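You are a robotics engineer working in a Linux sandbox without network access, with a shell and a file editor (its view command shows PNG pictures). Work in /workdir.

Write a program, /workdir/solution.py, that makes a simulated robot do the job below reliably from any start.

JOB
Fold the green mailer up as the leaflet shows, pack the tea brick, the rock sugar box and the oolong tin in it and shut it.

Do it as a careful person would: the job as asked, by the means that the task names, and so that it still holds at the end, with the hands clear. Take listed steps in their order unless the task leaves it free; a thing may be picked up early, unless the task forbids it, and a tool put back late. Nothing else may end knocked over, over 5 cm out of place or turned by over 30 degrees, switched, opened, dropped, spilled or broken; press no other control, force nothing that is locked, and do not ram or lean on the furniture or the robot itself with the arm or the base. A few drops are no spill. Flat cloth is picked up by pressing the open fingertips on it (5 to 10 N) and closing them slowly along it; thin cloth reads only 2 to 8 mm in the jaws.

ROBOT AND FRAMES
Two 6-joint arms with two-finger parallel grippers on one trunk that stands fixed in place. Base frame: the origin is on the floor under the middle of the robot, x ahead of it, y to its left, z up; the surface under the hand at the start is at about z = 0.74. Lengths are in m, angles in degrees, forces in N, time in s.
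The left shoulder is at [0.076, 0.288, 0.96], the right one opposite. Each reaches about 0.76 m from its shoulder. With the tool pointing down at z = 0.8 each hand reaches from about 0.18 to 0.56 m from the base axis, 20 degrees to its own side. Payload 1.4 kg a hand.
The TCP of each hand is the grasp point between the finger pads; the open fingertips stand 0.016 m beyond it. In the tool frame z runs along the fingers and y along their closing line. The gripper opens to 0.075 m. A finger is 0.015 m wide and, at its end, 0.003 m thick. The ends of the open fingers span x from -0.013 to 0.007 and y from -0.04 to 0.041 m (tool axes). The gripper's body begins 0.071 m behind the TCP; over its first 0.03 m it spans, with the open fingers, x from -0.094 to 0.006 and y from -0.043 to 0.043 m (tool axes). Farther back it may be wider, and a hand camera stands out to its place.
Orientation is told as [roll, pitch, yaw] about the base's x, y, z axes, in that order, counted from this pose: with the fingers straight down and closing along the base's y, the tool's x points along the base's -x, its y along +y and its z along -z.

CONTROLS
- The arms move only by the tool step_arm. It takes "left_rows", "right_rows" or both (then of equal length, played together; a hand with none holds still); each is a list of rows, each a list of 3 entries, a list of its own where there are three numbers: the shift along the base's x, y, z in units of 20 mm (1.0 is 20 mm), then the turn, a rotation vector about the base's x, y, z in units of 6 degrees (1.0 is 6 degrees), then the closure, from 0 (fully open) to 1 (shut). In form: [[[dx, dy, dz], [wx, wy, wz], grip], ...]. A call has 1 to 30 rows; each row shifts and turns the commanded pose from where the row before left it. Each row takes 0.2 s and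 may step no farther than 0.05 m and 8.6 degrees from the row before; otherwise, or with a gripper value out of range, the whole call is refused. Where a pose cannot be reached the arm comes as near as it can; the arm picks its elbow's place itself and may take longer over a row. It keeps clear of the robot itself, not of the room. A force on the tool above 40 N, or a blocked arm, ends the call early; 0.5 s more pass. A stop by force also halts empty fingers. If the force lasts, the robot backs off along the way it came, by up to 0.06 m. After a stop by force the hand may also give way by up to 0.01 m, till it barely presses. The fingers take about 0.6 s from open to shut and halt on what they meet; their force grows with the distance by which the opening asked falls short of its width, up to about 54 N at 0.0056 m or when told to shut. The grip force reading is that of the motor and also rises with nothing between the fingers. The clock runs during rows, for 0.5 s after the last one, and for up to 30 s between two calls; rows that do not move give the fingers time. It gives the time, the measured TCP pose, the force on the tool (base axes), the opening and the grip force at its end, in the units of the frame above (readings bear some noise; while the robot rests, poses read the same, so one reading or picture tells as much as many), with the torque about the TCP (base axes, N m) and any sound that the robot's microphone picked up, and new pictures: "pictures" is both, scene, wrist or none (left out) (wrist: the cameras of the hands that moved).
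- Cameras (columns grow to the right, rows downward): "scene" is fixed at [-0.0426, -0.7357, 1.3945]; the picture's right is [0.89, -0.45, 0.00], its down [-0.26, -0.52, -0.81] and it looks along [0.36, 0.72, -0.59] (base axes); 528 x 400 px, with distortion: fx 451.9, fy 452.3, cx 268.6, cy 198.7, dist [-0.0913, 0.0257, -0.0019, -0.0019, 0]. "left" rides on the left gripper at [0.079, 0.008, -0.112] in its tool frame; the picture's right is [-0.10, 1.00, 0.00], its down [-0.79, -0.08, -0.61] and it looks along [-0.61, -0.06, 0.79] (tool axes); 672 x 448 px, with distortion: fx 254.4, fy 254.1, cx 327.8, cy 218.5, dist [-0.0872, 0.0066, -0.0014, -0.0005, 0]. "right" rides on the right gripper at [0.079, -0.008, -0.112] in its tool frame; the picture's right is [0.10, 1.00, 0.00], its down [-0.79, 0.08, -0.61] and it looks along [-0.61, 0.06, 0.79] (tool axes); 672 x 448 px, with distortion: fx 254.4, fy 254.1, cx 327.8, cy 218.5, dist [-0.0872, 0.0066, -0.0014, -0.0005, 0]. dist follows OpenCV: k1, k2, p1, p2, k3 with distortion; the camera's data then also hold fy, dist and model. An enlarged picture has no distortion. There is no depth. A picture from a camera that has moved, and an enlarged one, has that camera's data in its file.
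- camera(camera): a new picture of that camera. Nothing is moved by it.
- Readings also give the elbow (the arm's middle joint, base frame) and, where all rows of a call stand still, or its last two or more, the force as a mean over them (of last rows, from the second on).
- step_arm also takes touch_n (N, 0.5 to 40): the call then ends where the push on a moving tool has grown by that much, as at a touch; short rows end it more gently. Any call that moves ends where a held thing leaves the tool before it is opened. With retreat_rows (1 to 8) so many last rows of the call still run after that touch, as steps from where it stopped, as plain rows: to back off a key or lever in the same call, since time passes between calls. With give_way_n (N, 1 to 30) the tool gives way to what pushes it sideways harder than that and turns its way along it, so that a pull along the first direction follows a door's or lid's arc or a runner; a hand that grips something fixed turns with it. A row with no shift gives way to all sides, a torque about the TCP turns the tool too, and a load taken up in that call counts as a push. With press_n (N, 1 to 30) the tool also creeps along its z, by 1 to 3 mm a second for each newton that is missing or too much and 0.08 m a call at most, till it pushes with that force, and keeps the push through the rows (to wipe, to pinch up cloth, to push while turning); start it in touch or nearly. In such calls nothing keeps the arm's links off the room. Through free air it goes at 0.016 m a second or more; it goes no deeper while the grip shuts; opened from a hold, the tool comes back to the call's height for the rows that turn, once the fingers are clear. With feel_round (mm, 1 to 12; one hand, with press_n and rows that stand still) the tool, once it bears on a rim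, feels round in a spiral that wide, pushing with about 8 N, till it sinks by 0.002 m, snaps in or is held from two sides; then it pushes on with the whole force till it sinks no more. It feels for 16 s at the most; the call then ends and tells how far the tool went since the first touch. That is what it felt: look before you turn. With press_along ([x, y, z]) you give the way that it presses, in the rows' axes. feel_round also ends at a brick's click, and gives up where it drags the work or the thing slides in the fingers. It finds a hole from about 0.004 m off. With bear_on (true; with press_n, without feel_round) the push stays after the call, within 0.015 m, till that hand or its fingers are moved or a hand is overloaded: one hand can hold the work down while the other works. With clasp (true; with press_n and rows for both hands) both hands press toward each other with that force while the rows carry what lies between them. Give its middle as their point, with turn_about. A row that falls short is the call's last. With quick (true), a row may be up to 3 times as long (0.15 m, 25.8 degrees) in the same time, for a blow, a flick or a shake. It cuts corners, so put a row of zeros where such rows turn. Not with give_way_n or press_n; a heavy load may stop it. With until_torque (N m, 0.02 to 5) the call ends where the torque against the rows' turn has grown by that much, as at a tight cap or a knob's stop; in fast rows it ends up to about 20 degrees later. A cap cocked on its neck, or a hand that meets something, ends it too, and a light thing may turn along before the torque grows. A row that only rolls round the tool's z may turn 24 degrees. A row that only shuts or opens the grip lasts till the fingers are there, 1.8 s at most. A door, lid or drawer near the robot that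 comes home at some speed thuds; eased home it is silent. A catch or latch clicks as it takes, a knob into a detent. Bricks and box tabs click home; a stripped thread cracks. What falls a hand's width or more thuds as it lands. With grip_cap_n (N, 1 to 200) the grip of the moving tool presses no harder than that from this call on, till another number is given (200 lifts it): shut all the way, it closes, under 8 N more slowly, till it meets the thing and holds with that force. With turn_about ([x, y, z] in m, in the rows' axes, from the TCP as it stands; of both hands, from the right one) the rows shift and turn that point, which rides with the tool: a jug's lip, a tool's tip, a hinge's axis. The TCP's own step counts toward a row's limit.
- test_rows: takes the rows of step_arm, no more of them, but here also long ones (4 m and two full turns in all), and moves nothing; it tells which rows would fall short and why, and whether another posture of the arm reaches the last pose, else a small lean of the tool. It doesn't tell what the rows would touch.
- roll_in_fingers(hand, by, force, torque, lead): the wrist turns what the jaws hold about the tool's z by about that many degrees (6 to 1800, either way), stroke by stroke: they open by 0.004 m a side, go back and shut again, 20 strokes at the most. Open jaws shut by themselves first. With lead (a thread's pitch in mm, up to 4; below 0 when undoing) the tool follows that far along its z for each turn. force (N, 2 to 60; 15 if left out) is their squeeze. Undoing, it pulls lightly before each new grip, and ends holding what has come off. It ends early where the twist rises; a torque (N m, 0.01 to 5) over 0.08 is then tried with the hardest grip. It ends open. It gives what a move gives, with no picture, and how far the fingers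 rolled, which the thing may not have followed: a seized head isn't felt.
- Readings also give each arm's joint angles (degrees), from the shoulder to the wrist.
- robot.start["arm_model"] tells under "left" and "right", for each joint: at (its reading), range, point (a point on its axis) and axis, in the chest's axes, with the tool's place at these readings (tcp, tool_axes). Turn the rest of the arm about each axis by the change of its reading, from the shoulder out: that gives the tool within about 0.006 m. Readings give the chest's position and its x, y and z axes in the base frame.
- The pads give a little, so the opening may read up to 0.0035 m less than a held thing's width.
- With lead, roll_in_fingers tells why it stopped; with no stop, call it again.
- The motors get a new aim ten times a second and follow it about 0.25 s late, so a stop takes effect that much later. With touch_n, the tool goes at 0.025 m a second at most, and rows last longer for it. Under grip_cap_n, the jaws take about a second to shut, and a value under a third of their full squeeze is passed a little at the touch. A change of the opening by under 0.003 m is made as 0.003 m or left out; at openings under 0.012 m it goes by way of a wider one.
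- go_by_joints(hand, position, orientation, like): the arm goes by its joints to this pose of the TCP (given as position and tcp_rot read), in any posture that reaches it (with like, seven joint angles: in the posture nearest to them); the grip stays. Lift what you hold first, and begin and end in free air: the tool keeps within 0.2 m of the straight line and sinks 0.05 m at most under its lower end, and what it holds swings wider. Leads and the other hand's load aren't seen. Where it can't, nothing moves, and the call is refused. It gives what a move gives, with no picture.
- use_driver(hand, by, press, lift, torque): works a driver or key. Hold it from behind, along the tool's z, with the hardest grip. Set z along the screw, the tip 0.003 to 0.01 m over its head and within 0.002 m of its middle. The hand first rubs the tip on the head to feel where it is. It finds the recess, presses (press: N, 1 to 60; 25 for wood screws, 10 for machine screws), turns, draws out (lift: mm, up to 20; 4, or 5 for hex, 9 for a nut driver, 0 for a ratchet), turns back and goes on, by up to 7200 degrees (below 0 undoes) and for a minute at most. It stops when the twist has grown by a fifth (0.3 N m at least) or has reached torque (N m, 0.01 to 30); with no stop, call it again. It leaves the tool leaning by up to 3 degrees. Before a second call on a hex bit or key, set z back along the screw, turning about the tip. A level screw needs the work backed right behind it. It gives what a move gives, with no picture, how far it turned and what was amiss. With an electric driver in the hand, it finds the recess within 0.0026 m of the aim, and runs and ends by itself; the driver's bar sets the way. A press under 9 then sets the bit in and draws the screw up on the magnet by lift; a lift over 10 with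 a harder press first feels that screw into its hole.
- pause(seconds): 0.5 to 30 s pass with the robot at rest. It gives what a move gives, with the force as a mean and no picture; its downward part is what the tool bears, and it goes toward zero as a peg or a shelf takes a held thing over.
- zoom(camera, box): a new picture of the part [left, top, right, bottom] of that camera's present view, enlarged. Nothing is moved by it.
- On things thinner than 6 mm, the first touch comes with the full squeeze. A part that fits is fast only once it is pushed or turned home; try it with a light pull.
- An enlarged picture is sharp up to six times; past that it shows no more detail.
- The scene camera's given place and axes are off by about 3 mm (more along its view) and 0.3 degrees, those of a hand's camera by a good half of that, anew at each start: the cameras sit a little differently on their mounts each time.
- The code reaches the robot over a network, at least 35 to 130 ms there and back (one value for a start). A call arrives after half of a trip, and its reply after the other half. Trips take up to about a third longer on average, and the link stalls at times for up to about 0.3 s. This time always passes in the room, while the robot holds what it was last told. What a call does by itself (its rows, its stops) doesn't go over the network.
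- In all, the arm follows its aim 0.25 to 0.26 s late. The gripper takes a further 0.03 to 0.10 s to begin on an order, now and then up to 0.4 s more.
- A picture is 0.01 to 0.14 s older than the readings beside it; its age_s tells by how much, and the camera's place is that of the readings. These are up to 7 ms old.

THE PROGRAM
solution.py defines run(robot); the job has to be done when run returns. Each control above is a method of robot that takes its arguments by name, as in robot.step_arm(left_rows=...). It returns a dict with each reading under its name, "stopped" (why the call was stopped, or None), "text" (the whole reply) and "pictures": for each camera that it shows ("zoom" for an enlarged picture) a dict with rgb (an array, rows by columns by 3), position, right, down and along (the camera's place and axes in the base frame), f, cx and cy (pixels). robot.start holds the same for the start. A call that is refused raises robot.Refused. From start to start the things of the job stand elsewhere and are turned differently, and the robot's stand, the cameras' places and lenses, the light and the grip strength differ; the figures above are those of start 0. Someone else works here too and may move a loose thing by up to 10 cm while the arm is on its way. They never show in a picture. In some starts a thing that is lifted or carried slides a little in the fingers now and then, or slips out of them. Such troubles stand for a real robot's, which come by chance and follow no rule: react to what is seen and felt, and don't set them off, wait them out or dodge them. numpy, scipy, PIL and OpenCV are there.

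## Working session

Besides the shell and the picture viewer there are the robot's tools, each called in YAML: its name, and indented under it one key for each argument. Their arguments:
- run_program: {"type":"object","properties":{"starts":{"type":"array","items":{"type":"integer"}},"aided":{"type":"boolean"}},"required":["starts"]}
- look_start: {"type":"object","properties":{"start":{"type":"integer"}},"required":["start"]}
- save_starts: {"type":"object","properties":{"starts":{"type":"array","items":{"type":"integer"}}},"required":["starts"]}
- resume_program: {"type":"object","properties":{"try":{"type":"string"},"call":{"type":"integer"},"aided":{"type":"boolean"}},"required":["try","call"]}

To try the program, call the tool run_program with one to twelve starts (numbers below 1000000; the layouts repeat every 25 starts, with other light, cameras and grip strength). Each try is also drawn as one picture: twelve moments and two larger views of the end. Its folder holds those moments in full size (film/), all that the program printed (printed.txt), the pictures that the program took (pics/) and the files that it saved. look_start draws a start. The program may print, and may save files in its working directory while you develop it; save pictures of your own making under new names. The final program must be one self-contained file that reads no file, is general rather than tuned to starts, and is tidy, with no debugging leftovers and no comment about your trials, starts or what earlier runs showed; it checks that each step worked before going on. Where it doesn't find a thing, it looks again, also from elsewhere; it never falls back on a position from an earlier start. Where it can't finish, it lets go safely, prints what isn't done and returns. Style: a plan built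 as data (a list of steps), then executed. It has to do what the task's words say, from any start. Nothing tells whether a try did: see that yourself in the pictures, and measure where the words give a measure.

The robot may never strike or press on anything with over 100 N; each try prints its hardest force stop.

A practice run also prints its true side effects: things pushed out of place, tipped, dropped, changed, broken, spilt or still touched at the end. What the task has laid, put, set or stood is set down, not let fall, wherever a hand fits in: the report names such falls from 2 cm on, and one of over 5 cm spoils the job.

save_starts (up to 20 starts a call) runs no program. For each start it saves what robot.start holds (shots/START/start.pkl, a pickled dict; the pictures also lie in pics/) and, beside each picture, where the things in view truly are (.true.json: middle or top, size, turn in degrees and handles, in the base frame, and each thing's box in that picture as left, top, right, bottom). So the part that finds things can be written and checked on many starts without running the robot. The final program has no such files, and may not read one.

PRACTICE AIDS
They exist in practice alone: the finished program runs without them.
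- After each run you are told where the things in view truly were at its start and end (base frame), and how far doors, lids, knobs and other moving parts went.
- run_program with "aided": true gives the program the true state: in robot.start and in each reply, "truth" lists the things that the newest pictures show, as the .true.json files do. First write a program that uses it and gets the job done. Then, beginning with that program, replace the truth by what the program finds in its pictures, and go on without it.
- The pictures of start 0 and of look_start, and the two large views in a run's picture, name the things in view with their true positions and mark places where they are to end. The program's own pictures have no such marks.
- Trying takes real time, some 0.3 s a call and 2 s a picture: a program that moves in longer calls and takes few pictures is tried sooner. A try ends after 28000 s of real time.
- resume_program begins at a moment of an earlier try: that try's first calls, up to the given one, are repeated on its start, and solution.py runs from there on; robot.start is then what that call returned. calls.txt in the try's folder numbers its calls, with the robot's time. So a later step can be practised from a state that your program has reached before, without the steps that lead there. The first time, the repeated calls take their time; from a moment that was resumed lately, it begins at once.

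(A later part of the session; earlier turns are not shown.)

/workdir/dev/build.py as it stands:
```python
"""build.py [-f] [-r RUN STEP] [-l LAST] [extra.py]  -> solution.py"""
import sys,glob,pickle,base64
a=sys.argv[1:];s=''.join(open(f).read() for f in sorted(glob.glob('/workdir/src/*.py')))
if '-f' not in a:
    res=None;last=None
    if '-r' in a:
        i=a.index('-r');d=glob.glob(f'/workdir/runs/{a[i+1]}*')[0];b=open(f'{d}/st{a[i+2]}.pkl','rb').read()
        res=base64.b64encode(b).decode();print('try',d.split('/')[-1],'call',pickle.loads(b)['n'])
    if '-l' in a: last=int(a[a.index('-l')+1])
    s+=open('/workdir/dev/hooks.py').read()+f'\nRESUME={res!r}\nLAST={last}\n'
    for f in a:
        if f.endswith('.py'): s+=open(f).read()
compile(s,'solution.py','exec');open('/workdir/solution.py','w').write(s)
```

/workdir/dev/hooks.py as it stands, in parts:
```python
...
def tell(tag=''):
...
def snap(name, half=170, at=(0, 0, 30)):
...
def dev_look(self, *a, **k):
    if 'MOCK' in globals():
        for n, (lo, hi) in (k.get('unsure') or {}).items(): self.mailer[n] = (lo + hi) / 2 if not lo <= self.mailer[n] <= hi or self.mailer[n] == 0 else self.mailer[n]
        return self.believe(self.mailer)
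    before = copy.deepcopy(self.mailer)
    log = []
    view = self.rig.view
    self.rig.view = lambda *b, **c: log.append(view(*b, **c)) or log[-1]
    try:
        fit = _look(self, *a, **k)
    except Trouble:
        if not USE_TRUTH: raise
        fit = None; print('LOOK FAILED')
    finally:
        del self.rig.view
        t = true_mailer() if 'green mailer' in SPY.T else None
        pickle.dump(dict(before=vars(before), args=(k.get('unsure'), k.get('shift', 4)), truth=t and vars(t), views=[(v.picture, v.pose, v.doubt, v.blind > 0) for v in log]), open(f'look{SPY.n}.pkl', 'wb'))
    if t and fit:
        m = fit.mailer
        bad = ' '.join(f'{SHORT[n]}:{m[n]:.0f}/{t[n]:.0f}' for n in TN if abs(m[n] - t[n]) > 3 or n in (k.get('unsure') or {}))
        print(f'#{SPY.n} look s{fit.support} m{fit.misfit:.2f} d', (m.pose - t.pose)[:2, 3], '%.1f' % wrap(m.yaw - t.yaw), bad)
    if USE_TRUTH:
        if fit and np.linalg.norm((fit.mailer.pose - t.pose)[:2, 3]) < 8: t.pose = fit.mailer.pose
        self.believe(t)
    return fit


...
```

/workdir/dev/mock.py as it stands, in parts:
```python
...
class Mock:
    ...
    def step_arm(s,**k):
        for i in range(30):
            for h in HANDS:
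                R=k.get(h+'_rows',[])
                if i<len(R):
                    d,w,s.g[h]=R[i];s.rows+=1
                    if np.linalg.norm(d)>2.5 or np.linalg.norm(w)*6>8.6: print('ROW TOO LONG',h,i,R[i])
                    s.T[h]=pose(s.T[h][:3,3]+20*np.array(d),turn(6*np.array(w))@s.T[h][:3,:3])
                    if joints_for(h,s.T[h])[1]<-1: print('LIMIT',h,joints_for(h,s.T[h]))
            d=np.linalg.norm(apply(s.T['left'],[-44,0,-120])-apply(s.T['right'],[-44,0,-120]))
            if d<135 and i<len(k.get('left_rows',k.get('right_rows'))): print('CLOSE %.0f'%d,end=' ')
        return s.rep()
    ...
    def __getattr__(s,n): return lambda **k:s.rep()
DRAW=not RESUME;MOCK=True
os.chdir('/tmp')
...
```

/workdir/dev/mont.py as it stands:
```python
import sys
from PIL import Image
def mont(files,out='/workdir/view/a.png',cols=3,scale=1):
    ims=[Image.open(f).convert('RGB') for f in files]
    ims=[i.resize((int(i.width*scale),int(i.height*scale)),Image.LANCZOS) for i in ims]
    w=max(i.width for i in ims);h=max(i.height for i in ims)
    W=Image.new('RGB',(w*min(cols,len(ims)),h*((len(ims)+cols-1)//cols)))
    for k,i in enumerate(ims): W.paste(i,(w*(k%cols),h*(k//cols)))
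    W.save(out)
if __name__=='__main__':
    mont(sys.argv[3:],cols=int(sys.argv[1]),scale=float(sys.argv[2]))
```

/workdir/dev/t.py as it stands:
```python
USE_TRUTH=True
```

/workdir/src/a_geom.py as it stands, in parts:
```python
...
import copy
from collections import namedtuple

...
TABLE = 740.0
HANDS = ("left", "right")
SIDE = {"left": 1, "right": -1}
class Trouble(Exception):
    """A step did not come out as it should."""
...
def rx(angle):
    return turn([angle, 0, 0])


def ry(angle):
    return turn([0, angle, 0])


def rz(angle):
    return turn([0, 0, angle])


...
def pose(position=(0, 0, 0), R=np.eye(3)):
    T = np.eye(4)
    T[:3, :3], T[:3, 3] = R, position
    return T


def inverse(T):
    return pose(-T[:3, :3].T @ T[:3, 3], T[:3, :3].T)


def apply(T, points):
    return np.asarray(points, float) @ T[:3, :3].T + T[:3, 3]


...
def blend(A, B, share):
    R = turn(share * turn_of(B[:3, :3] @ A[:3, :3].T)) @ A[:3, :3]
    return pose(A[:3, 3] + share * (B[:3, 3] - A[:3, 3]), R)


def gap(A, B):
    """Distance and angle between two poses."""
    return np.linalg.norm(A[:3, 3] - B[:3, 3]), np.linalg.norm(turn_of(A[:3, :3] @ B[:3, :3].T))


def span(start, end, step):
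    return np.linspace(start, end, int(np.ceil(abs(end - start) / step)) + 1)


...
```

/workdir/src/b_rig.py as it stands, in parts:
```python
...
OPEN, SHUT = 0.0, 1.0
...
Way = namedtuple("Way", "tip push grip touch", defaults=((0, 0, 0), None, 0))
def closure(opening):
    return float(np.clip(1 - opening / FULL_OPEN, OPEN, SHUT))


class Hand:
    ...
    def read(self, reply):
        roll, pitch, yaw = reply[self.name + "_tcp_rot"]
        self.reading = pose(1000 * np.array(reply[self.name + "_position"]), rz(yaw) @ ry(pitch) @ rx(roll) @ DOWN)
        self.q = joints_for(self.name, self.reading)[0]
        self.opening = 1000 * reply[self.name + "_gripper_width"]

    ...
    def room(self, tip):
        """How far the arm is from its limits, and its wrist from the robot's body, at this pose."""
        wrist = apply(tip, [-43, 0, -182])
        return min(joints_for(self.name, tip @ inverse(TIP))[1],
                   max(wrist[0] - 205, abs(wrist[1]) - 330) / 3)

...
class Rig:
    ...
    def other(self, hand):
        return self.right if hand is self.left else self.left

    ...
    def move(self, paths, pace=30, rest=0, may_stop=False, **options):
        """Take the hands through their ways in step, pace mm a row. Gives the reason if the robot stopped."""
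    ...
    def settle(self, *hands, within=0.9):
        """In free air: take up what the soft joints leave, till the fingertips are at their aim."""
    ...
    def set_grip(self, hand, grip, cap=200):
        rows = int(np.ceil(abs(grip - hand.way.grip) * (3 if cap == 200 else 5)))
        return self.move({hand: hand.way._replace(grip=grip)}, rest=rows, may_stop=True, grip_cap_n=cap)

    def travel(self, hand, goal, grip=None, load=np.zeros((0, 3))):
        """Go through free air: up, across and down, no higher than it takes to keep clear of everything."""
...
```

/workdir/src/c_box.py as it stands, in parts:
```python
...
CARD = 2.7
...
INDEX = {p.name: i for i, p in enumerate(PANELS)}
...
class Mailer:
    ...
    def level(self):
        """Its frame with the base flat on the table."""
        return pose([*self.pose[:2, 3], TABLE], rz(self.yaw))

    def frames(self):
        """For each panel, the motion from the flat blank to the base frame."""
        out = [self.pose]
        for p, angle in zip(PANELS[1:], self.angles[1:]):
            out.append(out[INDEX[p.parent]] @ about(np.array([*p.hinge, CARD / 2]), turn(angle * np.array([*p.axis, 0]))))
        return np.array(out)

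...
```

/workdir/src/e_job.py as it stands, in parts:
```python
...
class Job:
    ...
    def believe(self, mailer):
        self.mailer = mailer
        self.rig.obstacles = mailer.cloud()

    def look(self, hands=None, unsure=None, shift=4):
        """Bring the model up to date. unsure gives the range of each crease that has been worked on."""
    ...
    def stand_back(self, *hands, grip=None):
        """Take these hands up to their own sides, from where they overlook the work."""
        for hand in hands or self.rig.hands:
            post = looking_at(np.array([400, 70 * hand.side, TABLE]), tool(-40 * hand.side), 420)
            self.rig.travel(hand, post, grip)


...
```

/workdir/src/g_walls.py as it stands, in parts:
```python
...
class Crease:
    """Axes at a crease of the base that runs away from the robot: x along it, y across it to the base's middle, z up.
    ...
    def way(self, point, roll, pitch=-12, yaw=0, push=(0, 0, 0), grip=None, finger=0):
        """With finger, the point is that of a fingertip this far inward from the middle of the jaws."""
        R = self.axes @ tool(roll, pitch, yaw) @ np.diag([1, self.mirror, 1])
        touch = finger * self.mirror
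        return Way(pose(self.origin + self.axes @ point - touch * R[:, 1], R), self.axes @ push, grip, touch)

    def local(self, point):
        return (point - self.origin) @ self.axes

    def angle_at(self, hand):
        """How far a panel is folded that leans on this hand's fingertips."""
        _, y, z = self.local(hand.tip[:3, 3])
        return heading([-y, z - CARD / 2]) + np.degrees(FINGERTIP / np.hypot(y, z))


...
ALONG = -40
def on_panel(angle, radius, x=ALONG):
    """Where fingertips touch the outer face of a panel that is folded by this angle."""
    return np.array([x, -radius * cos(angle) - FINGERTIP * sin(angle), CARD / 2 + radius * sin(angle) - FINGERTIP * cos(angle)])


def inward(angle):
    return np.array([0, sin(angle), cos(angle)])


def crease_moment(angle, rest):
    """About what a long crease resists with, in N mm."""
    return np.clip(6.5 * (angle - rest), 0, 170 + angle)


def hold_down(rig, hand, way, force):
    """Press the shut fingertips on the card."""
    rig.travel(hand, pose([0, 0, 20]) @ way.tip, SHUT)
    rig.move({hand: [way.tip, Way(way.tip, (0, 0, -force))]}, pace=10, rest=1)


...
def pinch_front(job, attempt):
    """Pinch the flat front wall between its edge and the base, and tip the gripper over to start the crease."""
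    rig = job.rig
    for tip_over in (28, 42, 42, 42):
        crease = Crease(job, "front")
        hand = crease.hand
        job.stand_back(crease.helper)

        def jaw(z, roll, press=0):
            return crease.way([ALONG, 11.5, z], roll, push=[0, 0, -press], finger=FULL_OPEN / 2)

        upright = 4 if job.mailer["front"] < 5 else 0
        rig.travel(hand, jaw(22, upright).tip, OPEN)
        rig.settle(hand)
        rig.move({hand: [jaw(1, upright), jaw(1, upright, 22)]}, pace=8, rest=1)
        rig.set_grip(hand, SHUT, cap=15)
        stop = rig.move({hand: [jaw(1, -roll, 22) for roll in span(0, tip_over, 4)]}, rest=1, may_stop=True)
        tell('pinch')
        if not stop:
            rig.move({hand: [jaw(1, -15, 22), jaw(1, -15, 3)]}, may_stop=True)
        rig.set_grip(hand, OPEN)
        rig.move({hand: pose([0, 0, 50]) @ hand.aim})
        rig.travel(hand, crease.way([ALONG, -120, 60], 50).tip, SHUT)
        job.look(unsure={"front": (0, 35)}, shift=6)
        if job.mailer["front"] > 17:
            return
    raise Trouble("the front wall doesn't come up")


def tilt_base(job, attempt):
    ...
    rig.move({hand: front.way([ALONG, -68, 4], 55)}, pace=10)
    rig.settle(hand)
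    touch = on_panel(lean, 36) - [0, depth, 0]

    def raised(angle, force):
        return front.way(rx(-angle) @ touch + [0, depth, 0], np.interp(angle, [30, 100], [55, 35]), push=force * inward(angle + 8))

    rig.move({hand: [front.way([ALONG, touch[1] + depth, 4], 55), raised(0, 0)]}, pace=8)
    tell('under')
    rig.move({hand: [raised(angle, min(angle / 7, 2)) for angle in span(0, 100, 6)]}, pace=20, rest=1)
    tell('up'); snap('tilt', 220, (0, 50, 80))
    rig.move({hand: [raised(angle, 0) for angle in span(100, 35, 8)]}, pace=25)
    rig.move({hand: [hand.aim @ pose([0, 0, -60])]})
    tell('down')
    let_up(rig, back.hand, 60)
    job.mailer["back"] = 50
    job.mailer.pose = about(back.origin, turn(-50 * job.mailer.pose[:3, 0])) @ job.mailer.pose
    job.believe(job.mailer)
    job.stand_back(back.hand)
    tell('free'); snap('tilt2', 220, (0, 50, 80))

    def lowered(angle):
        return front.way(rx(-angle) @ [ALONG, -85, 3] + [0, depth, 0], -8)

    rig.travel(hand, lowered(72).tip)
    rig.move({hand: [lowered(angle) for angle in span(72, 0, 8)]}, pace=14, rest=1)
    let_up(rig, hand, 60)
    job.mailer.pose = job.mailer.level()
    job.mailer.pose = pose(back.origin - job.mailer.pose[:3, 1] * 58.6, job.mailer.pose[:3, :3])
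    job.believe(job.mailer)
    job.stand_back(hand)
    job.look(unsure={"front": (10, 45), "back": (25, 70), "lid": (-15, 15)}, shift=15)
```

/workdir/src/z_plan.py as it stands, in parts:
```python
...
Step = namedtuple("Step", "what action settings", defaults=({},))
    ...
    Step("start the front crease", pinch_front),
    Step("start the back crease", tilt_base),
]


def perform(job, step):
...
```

```bash
cd /workdir; ls runs/030_start1/film; python3 dev/mont.py 2 0.8 runs/030_start1/tilt.png runs/030_start1/tilt2.png runs/030_start1/film/*1[01]*.png
```

```text
00_0s.png
01_19s.png
02_48s.png
03_79s.png
04_99s.png
05_125s.png
06_146s.png
07_189s.png
08_245s.png
09_292s.png
10_332s.png
11_373s.png
```

View /workdir/view/a.png

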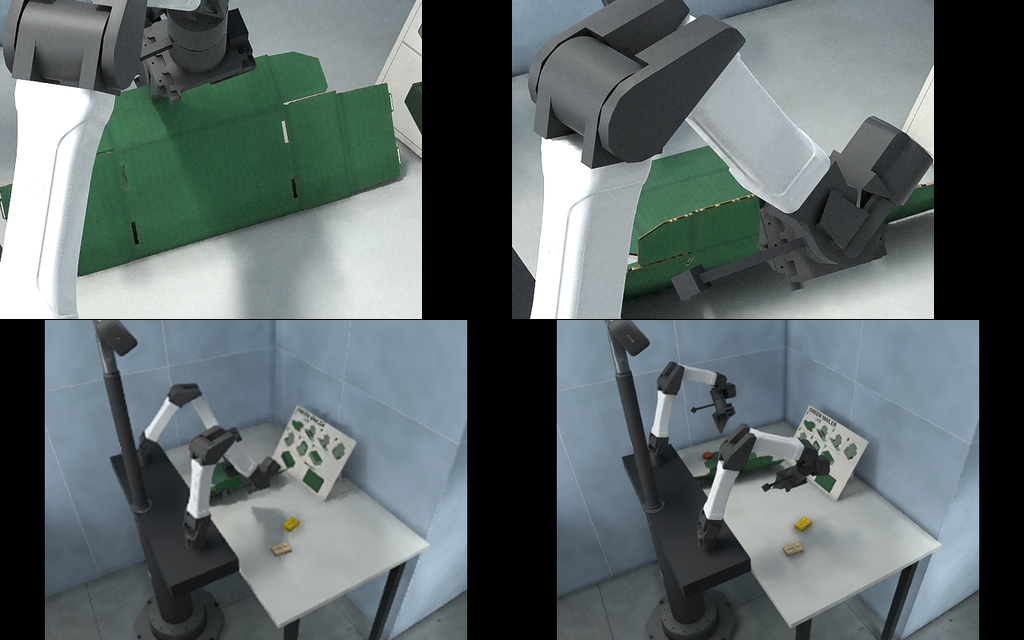

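```bash
cd /workdir; sed -i 's/\[:2, 3\]) < 8: t.pose/[:2, 3]) < 20: t.pose/' dev/hooks.py; python3 - <<'EOF'
s=open('src/g_walls.py').read()
a=s.index("    tell('under')")
s=s[:a]+'''    rig.move({hand: [raised(angle, min(angle / 7, 2)) for angle in span(0, 100, 6)]}, pace=20, rest=1)
    rig.move({hand: [raised(angle, 0) for angle in span(100, 35, 8)] + [front.way([ALONG, -70, 90], 55)]}, pace=25)

    def lowered(angle):
        return back.way(rx(angle) @ [ALONG + 20, 52, 3], np.interp(angle, [0, 70], [22, 38]))

    rig.move({back.hand: [back.hand.aim, back.way([ALONG + 20, -8, 30], 38)]})
    rig.move({back.hand: [lowered(angle) for angle in span(75, 0, 8)]}, pace=10, rest=2)
    rig.move({back.hand: back.way([ALONG + 20, 70, 90], 22)})
    job.mailer["back"] = 50
    job.believe(job.mailer)
    job.stand_back()
    job.look(unsure={"front": (10, 45), "back": (25, 70)}, shift=15)


def press_over(job, wall, peak):
    """Push the wall over to about this angle and let it spring back. Gives the angle that it reached."""
    rig, crease, rest, radius = job.rig, Crease(job, wall), job.mailer[wall], 43
    hand, helper = crease.hand, crease.helper
    holder = crease.way([ALONG + 25, 70 if wall == "front" else 78, 1], -22)

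    def pushed(angles, extra=0, share=1):
        forces = [share * (crease_moment(angle, rest) / radius + extra) * inward(angle) for angle in angles]
        return {hand: [crease.way(on_panel(angle, radius), np.interp(angle, [75, 150], [55, 35]), push=force)
                       for angle, force in zip(angles, forces)],
                helper: [Way(holder.tip, crease.axes @ [0, -0.5 * force[1], -20]) for force in forces]}

    start = pushed([rest - 13])[hand][0]
    outside = pose(crease.axes @ [0, -60 if wall == "front" else -165, 12]) @ start.tip
    job.stand_back(hand)
    hold_down(rig, helper, holder, 20)
    rig.travel(hand, outside, SHUT)
    rig.move({hand: [pose(crease.axes @ [0, -30, 0]) @ start.tip, start]}, pace=18)
    rig.move(pushed(span(rest - 13, peak, 7)), rest=2)
    extra = 0
    for _ in range(5):
        short = peak - crease.angle_at(hand)
        tell('at %.0f extra %.1f' % (peak - short, extra))
        if short < 2 or extra > 11:
            break
        extra += min(0.25 * short, 4)
        rig.move(pushed([peak], extra), rest=2)
    reached = crease.angle_at(hand)
    snap(f'over{SPY.n}', 180, (0, 0, 60))
    back_off = pushed(span(peak, 62, 9), share=0.4)
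    rig.move(back_off)
    rig.move({hand: pose(crease.axes @ [0, -70, 25]) @ hand.aim, helper: [holder, pose([0, 0, 70]) @ holder.tip]})
    job.mailer[wall] = max(rest, 0.6 * reached - 10)
    job.believe(job.mailer)
    return reached


def stand_wall(job, attempt, wall):
    """Over-fold the wall so far that it springs back to upright."""
    peak = 148
    for _ in range(4):
        if job.mailer[wall] > 83:
            return
        reached = press_over(job, wall, peak)
        job.stand_back()
        job.look(unsure={wall: (60, 105)} | ({"lid": (-45, 15)} if wall == "back" else {}), shift=8)
        peak = min(reached + (87 - job.mailer[wall]) / 0.6, 174)
    raise Trouble(f"the {wall} wall doesn't stay up")


'''
s=s.replace("        tell('pinch')\n","")
open('src/g_walls.py','w').write(s)
s=open('/workdir/src/z_plan.py').read()
s=s.replace('''tilt_base),
''','''tilt_base),
    Step("stand the front wall up", stand_wall, dict(wall="front")),
    Step("stand the back wall up", stand_wall, dict(wall="back")),
''')
open('/workdir/src/z_plan.py','w').write(s)
EOF
python3 dev/build.py -r 030 4 dev/t.py; python3 dev/mock.py 1 2>&1 | cut -c1-160 | grep -v " at "
```

```text
try 030_start1 call 93
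#106 [4] start the front crease (0s) @402.6,-18.9,-0.8 fr=18 | T@411.0,-13.0,0.0 t0  ~
#121 [5] start the back crease (0s) @402.6,-18.9,-0.8 fr=18 ba=50 | T@411.0,-13.0,0.0 t0  ~
#133 [6] stand the front wall up (1s) @402.6,-18.9,-0.8 fr=88 ba=50 | T@411.0,-13.0,0.0 t0  ~
#144 [7] stand the back wall up (0s) @402.6,-18.9,-0.8 fr=88 ba=91 li=-15 | T@411.0,-13.0,0.0 t0  ~
rows 643 pics 1
```

resume_program:
  try: "030_start1"
  call: 93
  aided: true

```text
start 1: the program ran to its end; ended at 481 s after 107 calls; force stops 0; side effects: none; picture: runs/031_start1/film.png
truly, at the start (base frame, m): green mailer middle [0.44, -0.079, 0.741], turned 1.0 degrees; tea brick middle [0.369, -0.382, 0.749], turned -7.0 degrees; green mailer inside top [0.44, -0.075, 0.743], turned 1.0 degrees; rock sugar box middle [0.478, -0.285, 0.75], turned -161.0 degrees; oolong tin middle [0.355, 0.316, 0.75], turned 75.0 degrees; green mailer left front ear middle [0.32, -0.167, 0.741], turned to -0.0 degrees (shut 90.0, open 0.0); green mailer left back ear middle [0.318, 0.006, 0.741], turned to 0.0 degrees (shut 90.0, open 0.0); green mailer left lid wing middle [0.33, 0.096, 0.741], turned to 0.0 degrees (shut 90.0, open 0.0); green mailer front wall middle [0.441, -0.167, 0.741], turned to 0.0 degrees (shut 90.0, open 0.0); green mailer left outer wall middle [0.313, -0.08, 0.741], turned to -0.0 degrees (shut 90.0, open 0.0); green mailer left wall top middle [0.28, -0.081, 0.741], turned to 0.0 degrees (shut 90.0, open 0.0); green mailer left inner wall middle [0.249, -0.081, 0.741], turned to 0.0 degrees (shut 90.0, open 0.0); green mailer back wall middle [0.439, 0.009, 0.741], turned to -0.0 degrees (shut 90.0, open 0.0); green mailer lid middle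 [0.438, 0.096, 0.741], turned to -0.0 degrees (shut 90.0, open 0.0); green mailer tuck flap middle [0.437, 0.178, 0.741], turned to -0.0 degrees (shut 90.0, open 0.0); green mailer right front ear middle [0.562, -0.164, 0.741], turned to -0.0 degrees (shut 90.0, open 0.0)
truly, at the end (base frame, m): green mailer middle [0.418, 0.009, 0.741], turned 4.0 degrees; tea brick middle [0.369, -0.382, 0.749], turned -7.0 degrees; green mailer inside top [0.417, 0.013, 0.743], turned 4.0 degrees; rock sugar box middle [0.478, -0.285, 0.75], turned -161.0 degrees; oolong tin middle [0.355, 0.316, 0.75], turned 75.0 degrees; green mailer tuck flap middle [0.409, 0.128, 0.926], turned to -0.7 degrees (shut 90.0, open 0.0); green mailer lid middle [0.411, 0.092, 0.851], turned to -27.0 degrees (shut 90.0, open 0.0); green mailer left lid wing middle [0.303, 0.084, 0.852], turned to 0.1 degrees (shut 90.0, open 0.0); green mailer right lid wing middle [0.519, 0.1, 0.852], turned to 0.0 degrees (shut 90.0, open 0.0); green mailer left front ear middle [0.303, -0.073, 0.766], turned to -7.1 degrees (shut 90.0, open 0.0); green mailer left back ear middle [0.298, 0.076, 0.77], turned to -42.7 degrees (shut 90.0, open 0.0); green mailer back wall middle [0.413, 0.067, 0.771], turned to 91.2 degrees (shut 90.0, open 0.0); green mailer front wall middle [0.423, -0.061, 0.768], turned to 66.6 degrees (shut 90.0, open 0.0); green mailer right back ear middle [0.526, 0.094, 0.77], turned to -42.7 degrees (shut 90.0, open 0.0); green mailer right front ear middle [0.544, -0.055, 0.766], turned to -7.1 degrees (shut 90.0, open 0.0); green mailer left outer wall middle [0.29, -0.001, 0.742], turned to 0.2 degrees (shut 90.0, open 0.0)
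truly, parts that move: green mailer left front ear turns from 90 (shut) to 0 (open) degrees: -0 at the start, -21 to 0.1 on the way, -7.1 at the end; green mailer left back ear turns from 90 (shut) to 0 (open) degrees: 0 at the start, -78.1 to 0 on the way, -42.7 at the end; green mailer left lid wing turns from 90 (shut) to 0 (open) degrees: 0 at the start, 0 to 0.1 on the way, 0.1 at the end; green mailer front wall turns from 90 (shut) to 0 (open) degrees: 0 at the start, 0 to 144 on the way, 66.6 at the end; green mailer left outer wall turns from 90 (shut) to 0 (open) degrees: -0 at the start, -0 to 1.5 on the way, 0.2 at the end; green mailer left wall top turns from 90 (shut) to 0 (open) degrees: 0 at the start, 0 to 0 on the way, -0 at the end; green mailer left inner wall turns from 90 (shut) to 0 (open) degrees: 0 at the start, 0 to 0 on the way, -0 at the end; green mailer back wall turns from 90 (shut) to 0 (open) degrees: -0 at the start, -0.6 to 161 on the way, 91.2 at the end
a,RBE,RT,RI,RG
#138 look s504 m0.09 d [-9. -5.] -0.3 fr:21/22 ba:42/42
#138 [5] start the back crease (1s) @410.0,-13.0,-7.3 fr=22 ba=42 | T@419.0,-8.0,-7.0 t0 fr=22 ba=42 ~LT,LI,RW,RT,RI
#144 at 143 extra 0.0 T@419.0,-8.0,-7.0 t0 fr=140 ba=42 LFE=-11 RFE=-11 ~fl,LG,RT,RI,RG
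#145 at 144 extra 1.3 T@419.0,-8.0,-7.0 t0 fr=142 ba=42 LFE=-14 RFE=-14 ~fl,LG,RT,RI,RG
#146 at 145 extra 2.3 T@419.0,-8.0,-7.0 t0 fr=143 ba=42 LFE=-17 RFE=-17 ~fl,LG,RT,RI,RG
#147 at 146 extra 3.0 T@419.0,-8.0,-7.0 t0 fr=143 ba=42 LFE=-19 RFE=-19 ~fl,LG,RT,RI,RG
#148 at 146 extra 3.5 T@419.0,-8.0,-7.0 t0 fr=144 ba=42 LFE=-21 RFE=-21 ~fl,LG,RT,RI,RG
#157 look s514 m0.11 d [-7.8 -4.8] 0.1 fr:81/83 RFE:-1/-7
#157 [6] stand the front wall up (1s) @412.2,-12.8,-6.9 fr=83 ba=42 LFE=-7 RFE=-7 | T@420.0,-8.0,-7.0 t0 fr=83 ba=42 LFE=-7 RFE=-7 ~LT,LI,RW,RT,RI
#163 at 125 extra 0.0 T@420.0,-8.0,-7.0 t0 fr=79 ba=116 li=-8 LFE=-7 RFE=-7 ~fl,LI,RT,RI,RG
#164 at 128 extra 4.0 T@420.0,-8.0,-7.0 t0 fr=79 ba=118 li=-11 LFE=-7 RFE=-7 ~fl,LI,RT,RI,RG
#165 at 132 extra 8.0 T@420.0,-8.0,-7.0 t0 fr=79 ba=120 li=-14 LFE=-7 RFE=-7 ~fl,LI,RT,RI,RG
#166 at 139 extra 12.0 T@420.0,-8.0,-7.0 t0 fr=79 ba=128 li=-23 LFE=-7 RFE=-7 ~fl,LI,RT,RI,RG
#174 look s579 m0.04 d [-7.2 -8.8] -0.2 ba:64/66 li:-6/-8
#180 at 149 extra 0.0 T@420.0,-8.0,-7.0 t0 fr=77 ba=147 li=-45 fl=-4 LFE=-7 LBE=-28 RFE=-7 ~LI,RBE,RW,RT,RI
#181 at 156 extra 4.0 T@420.0,-8.0,-7.0 t0 fr=77 ba=153 li=-50 fl=-4 LFE=-7 LBE=-49 RFE=-7 ~LI,RBE,RW,RT,RI
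#182 at 164 extra 8.0 T@420.0,-8.0,-7.0 t0 fr=77 ba=160 li=-55 fl=-3 LFE=-7 LBE=-75 RFE=-7 RBE=-75 ~LI,RFE,RW,RT,RI
#183 at 165 extra 10.5 T@420.0,-8.0,-7.0 t0 fr=77 ba=161 li=-56 fl=-2 LFE=-7 LBE=-77 RFE=-7 RBE=-77 ~LI,RFE,RW,RT,RI
#184 at 167 extra 12.8 T@420.0,-8.0,-7.0 t0 fr=77 ba=161 li=-56 fl=-1 LFE=-7 LBE=-78 RFE=-7 RBE=-78 ~LI,RFE,RW,RT,RI
  #186 stopped: stopped in row 17 (right hand): the arm was blocked (forearm on something outside); the commanded pos
stand the back wall up: the arm stopped: stopped in row 17 (right hand): the arm was blocked (forearm on something outside); the commanded pose is now the measured one
#192 at 147 extra 0.0 T@418.0,5.0,4.0 t0 fr=66 ba=151 li=-38 LFE=-7 LBE=-50 RFE=-7 RBE=-50 ~LI,RW,RT,RI,RG
#200 look s417 m0.26 d [-8.7 -5.7] -0.2 fr:78/67 ba:89/91 li:-25/-27 LBE:-1/-43 RBE:-0/-43
#200 [7] stand the back wall up (2s) @409.3,3.3,3.8 fr=67 ba=91 li=-27 LFE=-7 LBE=-43 RFE=-7 RBE=-43 | T@418.0,9.0,4.0 t0 fr=67 ba=91 li=-27 LFE=-7 LBE=-43 RFE=-7 RBE=-43 ~LT,LI,RW,RT,RI
```

```bash
cd /workdir; head -12 runs/031_start1/printed.txt | cut -c1-150; ls runs/031_start1/*.png; python3 dev/mont.py 2 0.8 runs/031_start1/over*.png
```

```text
#107 look s469 m0.12 d [-6.8 -7.6] -0.4 fr:7/8
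#120 look s483 m0.12 d [-8.2 -7.3] -0.7 fr:22/22
#120 [4] start the front crease (1s) @410.8,-11.3,-7.7 fr=22 | T@419.0,-4.0,-7.0 t0 fr=22 ~ba,RBE,RT,RI,RG
#138 look s504 m0.09 d [-9. -5.] -0.3 fr:21/22 ba:42/42
#138 [5] start the back crease (1s) @410.0,-13.0,-7.3 fr=22 ba=42 | T@419.0,-8.0,-7.0 t0 fr=22 ba=42 ~LT,LI,RW,RT,RI
#144 at 143 extra 0.0 T@419.0,-8.0,-7.0 t0 fr=140 ba=42 LFE=-11 RFE=-11 ~fl,LG,RT,RI,RG
#145 at 144 extra 1.3 T@419.0,-8.0,-7.0 t0 fr=142 ba=42 LFE=-14 RFE=-14 ~fl,LG,RT,RI,RG
#146 at 145 extra 2.3 T@419.0,-8.0,-7.0 t0 fr=143 ba=42 LFE=-17 RFE=-17 ~fl,LG,RT,RI,RG
#147 at 146 extra 3.0 T@419.0,-8.0,-7.0 t0 fr=143 ba=42 LFE=-19 RFE=-19 ~fl,LG,RT,RI,RG
#148 at 146 extra 3.5 T@419.0,-8.0,-7.0 t0 fr=144 ba=42 LFE=-21 RFE=-21 ~fl,LG,RT,RI,RG
#157 look s514 m0.11 d [-7.8 -4.8] 0.1 fr:81/83 RFE:-1/-7
#157 [6] stand the front wall up (1s) @412.2,-12.8,-6.9 fr=83 ba=42 LFE=-7 RFE=-7 | T@420.0,-8.0,-7.0 t0 fr=83 ba=42 LFE=-7 RFE=-7 ~LT,LI,RW,RT,RI
runs/031_start1/film.png
runs/031_start1/over148.png
runs/031_start1/over166.png
runs/031_start1/over184.png
runs/031_start1/over192.png
```

View /workdir/view/a.png

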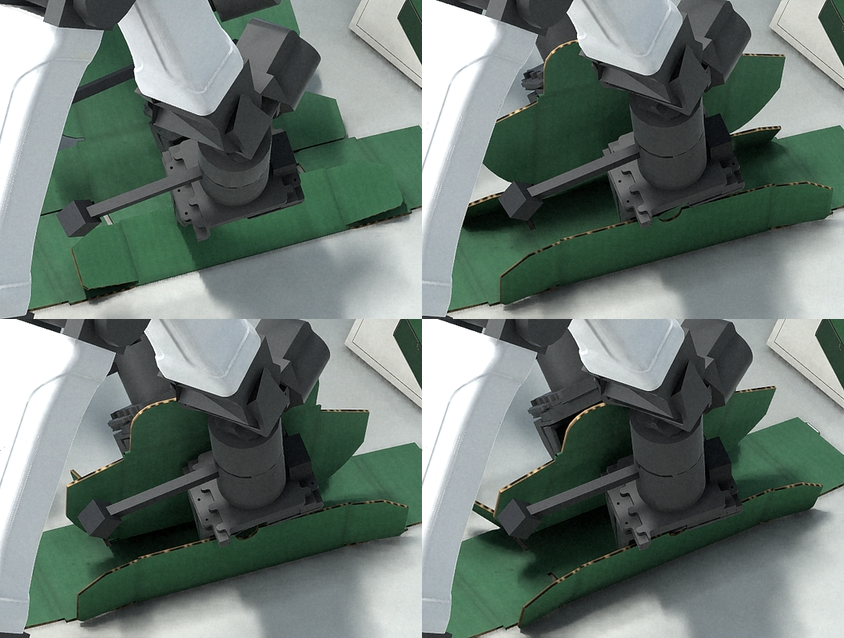

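```bash
cd /workdir; python3 - <<'EOF'
s=open('src/g_walls.py').read()
a=s.index("def press_over")
s=s[:a]+'''# where the helper holds the base (from the crease; its roll, pitch and force), and how far out the hand comes in from
WALL_WORK = {"back": (88, -42, -12, 15, 165), "front": (70, -8, 0, 18, 60)}


def press_over(job, wall, peak):
    """Push the wall over to about this angle and let it spring back. Gives the angle that it reached."""
    rig, crease, rest, radius = job.rig, Crease(job, wall), job.mailer[wall], 43
    hand, helper = crease.hand, crease.helper
    inside, roll, pitch, weight, outside = WALL_WORK[wall]
    holder = crease.way([ALONG + 20, inside, 1], roll, pitch)

    def pushed(angles, extra=0, share=1):
        forces = [share * (crease_moment(angle, rest) / radius + extra) * inward(angle) for angle in angles]
        return {hand: [crease.way(on_panel(angle, radius), np.interp(angle, [75, 150], [55, 40]), -18, push=force)
                       for angle, force in zip(angles, forces)],
                helper: [Way(holder.tip, crease.axes @ [0, -0.6 * force[1], -weight]) for force in forces]}

    start = pushed([rest - 13])[hand][0]
    job.stand_back(hand)
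    hold_down(rig, helper, holder, weight)
    rig.travel(hand, pose(crease.axes @ [0, -outside, 12]) @ start.tip, SHUT)
    rig.move({hand: [pose(crease.axes @ [0, -30, 0]) @ start.tip, start]}, pace=18)
    rig.move(pushed(span(rest - 13, peak, 7)), rest=2)
    extra = 0
    for _ in range(3):
        short = peak - crease.angle_at(hand)
        tell('at %.0f extra %.1f' % (peak - short, extra))
        if short < 3:
            break
        extra += min(0.25 * short, 3)
        rig.move(pushed([peak], extra), rest=2)
    reached = crease.angle_at(hand)
    snap(f'over{SPY.n}', 180, (0, 0, 60))
    rig.move(pushed(span(peak, 62, 9), share=0.4))
    rig.move({hand: pose(crease.axes @ [0, -90, 15]) @ hand.aim, helper: holder})
    rig.move({helper: pose([0, 0, 70]) @ holder.tip})
    job.mailer[wall] = max(rest, 0.6 * reached - 10)
    job.believe(job.mailer)
    return reached


def stand_wall(job, attempt, wall):
    """Over-fold the wall so far that it springs back to nearly upright."""
    peak = 146
    for _ in range(3):
        if job.mailer[wall] > 77:
            return
        reached = press_over(job, wall, peak)
        job.stand_back()
        job.look(unsure={wall: (60, 100), f"left {wall} ear": (-30, 0), f"right {wall} ear": (-30, 0)}, shift=8)
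        peak = min(reached + (82 - job.mailer[wall]) / 0.6, 165)
    raise Trouble(f"the {wall} wall doesn't stay up")


'''
open('src/g_walls.py','w').write(s)
s=open('/workdir/src/z_plan.py').read()
s=s.replace('''    Step("stand the front wall up", stand_wall, dict(wall="front")),
    Step("stand the back wall up", stand_wall, dict(wall="back")),
''','''    Step("stand the back wall up", stand_wall, dict(wall="back")),
    Step("stand the front wall up", stand_wall, dict(wall="front")),
    Step("turn the front to the robot", face_robot),
    *[Step(f"fold the {side} {end} ear in", fold_ear, dict(side=side, end=end)) for side in HANDS for end in ("back", "front")],
''')
open('/workdir/src/z_plan.py','w').write(s)
EOF
cat > src/h_sides.py <<'EOF'
# ---------------------------------------------------------------- ears and side walls

FACING = pose([398, 0, TABLE], rz(-90))
CARD_GRIP = 25


def front_wall_grip(mailer, x, heel, lean):
    """Jaws over the top of the front wall at x, their heel toward this end of it and raised by lean."""
    frame = mailer.frames()[INDEX["front"]]
    along, down = -heel * frame[:3, 0], frame[:3, 1]
    return pose(apply(frame, [x, -94, CARD / 2]), np.array([along, np.cross(down, along), down]).T @ ry(-lean))


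def take_front_wall(job, hand, tip):
    rig, up = job.rig, -job.mailer.frames()[INDEX["front"]][:3, 1]
    rig.travel(hand, pose(48 * up) @ tip, closure(32))
    rig.settle(hand)
    rig.move({hand: tip}, pace=15)
    rig.set_grip(hand, SHUT, CARD_GRIP)
    if not 0.4 < hand.opening < 7:
        leave_front_wall(job, hand)
        raise Trouble("the front wall isn't in the jaws")


def leave_front_wall(job, hand):
    job.rig.set_grip(hand, closure(26))
    job.rig.move({hand: pose([0, 0, 55]) @ hand.aim}, may_stop=True)


def face_robot(job, attempt):
    """Turn and shift the box by its front wall, taking a new hold where the wrist can't turn on."""
    rig = job.rig
    for _ in range(5):
        now = job.mailer.level()
        distance, angle = gap(now, FACING)
        if distance < 12 and angle < 4:
            return
        motions = [blend(now, FACING, share) @ inverse(now) for share in np.linspace(0, 1, 13)]
        choices = []
        for hand, heel, lean in product(rig.hands, (1, -1), (10, 30)):
            tip = front_wall_grip(job.mailer, -26 * heel, heel, lean)
            rooms = np.minimum.accumulate([min(hand.room(m @ tip), hand.room(pose([0, 0, 55]) @ m @ tip)) for m in motions])
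            if tip[1, 3] * hand.side > -45:
                choices.append(((rooms > 4).sum(), rooms[0], hand, tip))
        count, _, hand, tip = max(choices, key=lambda choice: choice[:2])
        if count < 2:
            raise Trouble("neither hand reaches the front wall")
        job.stand_back(rig.other(hand))
        take_front_wall(job, hand, tip)
        rig.move({hand: [pose([0, 0, 1]) @ motion @ tip for motion in motions[:count]]}, pace=15, rest=1, may_stop=True)
        leave_front_wall(job, hand)
        job.mailer.pose = motions[count - 1] @ job.mailer.pose
        job.believe(job.mailer)
        job.stand_back()
        job.look(unsure={"front": (65, 100)}, shift=12)
    raise Trouble("the box doesn't come to face the robot")


def hold_base(job, crease, inside, roll):
    """The helper holds the base down, this far from the crease."""
    holder = crease.way([-8, inside, 1], -roll, -24)
    job.stand_back(crease.hand)
    hold_down(job.rig, crease.helper, holder, 18)


def leave_base(job, crease):
    helper = crease.helper
    job.rig.move({helper: [helper.aim, pose([-10, 0, 70]) @ helper.aim]})


def fold_ear(job, attempt, side, end):
    """Push the ear round, well past square, so that it springs back to lie along the side."""
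    rig, name, peak = job.rig, f"{side} {end} ear", 150
    for _ in range(3):
        rest = job.mailer[name]
        if rest > 74:
            return
        crease, trial = Crease(job, f"{side} wall"), copy.deepcopy(job.mailer)
        hand = crease.hand

        def pushed(angle, share=1):
            trial[name] = angle
            frame = trial.frames()[INDEX[name]]
            point = apply(frame, [-138 * SIDE[side], 88 if end == "back" else -88, -5])
            force = share * 0.28 * crease_moment(angle, rest) / 42 * frame[:3, 2]
            return crease.way(crease.local(point), 50, -10 if end == "back" else 0, 90, push=force @ crease.axes)

        hold_base(job, crease, 108, 22)
        start = pushed(rest - 22)
        rig.travel(hand, start.tip @ pose([0, 0, -45]), SHUT)
        rig.settle(hand)
        rig.move({hand: [pushed(angle) for angle in span(rest - 22, peak, 9)]}, pace=14, rest=2)
        tell('peak'); snap(f'ear{SPY.n}', 170, (0, 0, 60))
        rig.move({hand: [pushed(angle, 0.4) for angle in span(peak, 70, 12)]}, pace=20)
        rig.move({hand: hand.aim @ pose([0, 0, -60])})
        leave_base(job, crease)
        job.mailer[name] = 0.6 * peak - 10
        job.believe(job.mailer)
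        job.stand_back()
        job.look(unsure={name: (30, 115), end: (60, 100)})
        peak = min(peak + (84 - job.mailer[name]) / 0.6, 185)
    raise Trouble(f"the {name} doesn't stay in")


EOF
sed -i 's/^from collections import namedtuple/from collections import namedtuple\nfrom itertools import product/' src/a_geom.py
python3 - <<'EOF'
s=open('/workdir/dev/mock.py').read()
s=s.replace("            if d<135","""            if CHECK and i<len(k.get('left_rows',k.get('right_rows'))): s.check()
            if d<135""")
s=s.replace("DRAW=not","CHECK=False\nDRAW=not")
open('/workdir/dev/mock.py','w').write(s)
EOF
python3 dev/build.py -r 031 6 dev/t.py; python3 dev/mock.py 1 2>&1 | cut -c1-160 | grep -v " at \|peak"
```

```text
try 031_start1 call 138
#152 [6] stand the back wall up (0s) @410.0,-13.0,-7.3 fr=22 ba=92 LBE=-15 RBE=-15 | T@419.0,-8.0,-7.0 t0 fr=22 ba=42 ~
#166 [7] stand the front wall up (0s) @410.0,-13.0,-7.3 fr=90 ba=92 LFE=-15 LBE=-15 RFE=-15 RBE=-15 | T@419.0,-8.0,-7.0 t0 fr=22 ba=42 ~
#190 [8] turn the front to the robot (0s) @398.0,0.0,-90.0 fr=90 ba=92 LFE=-15 LBE=-15 RFE=-15 RBE=-15 | T@419.0,-8.0,-7.0 t0 fr=22 ba=42 ~
#204 [9] fold the left back ear in (0s) @398.0,0.0,-90.0 fr=90 ba=92 LFE=-15 LBE=80 RFE=-15 RBE=-15 | T@419.0,-8.0,-7.0 t0 fr=22 ba=42 ~
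#218 [10] fold the left front ear in (0s) @398.0,0.0,-90.0 fr=90 ba=92 LFE=80 LBE=80 RFE=-15 RBE=-15 | T@419.0,-8.0,-7.0 t0 fr=22 ba=42 ~
#232 [11] fold the right back ear in (0s) @398.0,0.0,-90.0 fr=90 ba=92 LFE=80 LBE=80 RFE=-15 RBE=80 | T@419.0,-8.0,-7.0 t0 fr=22 ba=42 ~
#246 [12] fold the right front ear in (0s) @398.0,0.0,-90.0 fr=90 ba=92 LFE=80 LBE=80 RFE=80 RBE=80 | T@419.0,-8.0,-7.0 t0 fr=22 ba=42 ~
rows 1219 pics 1
```

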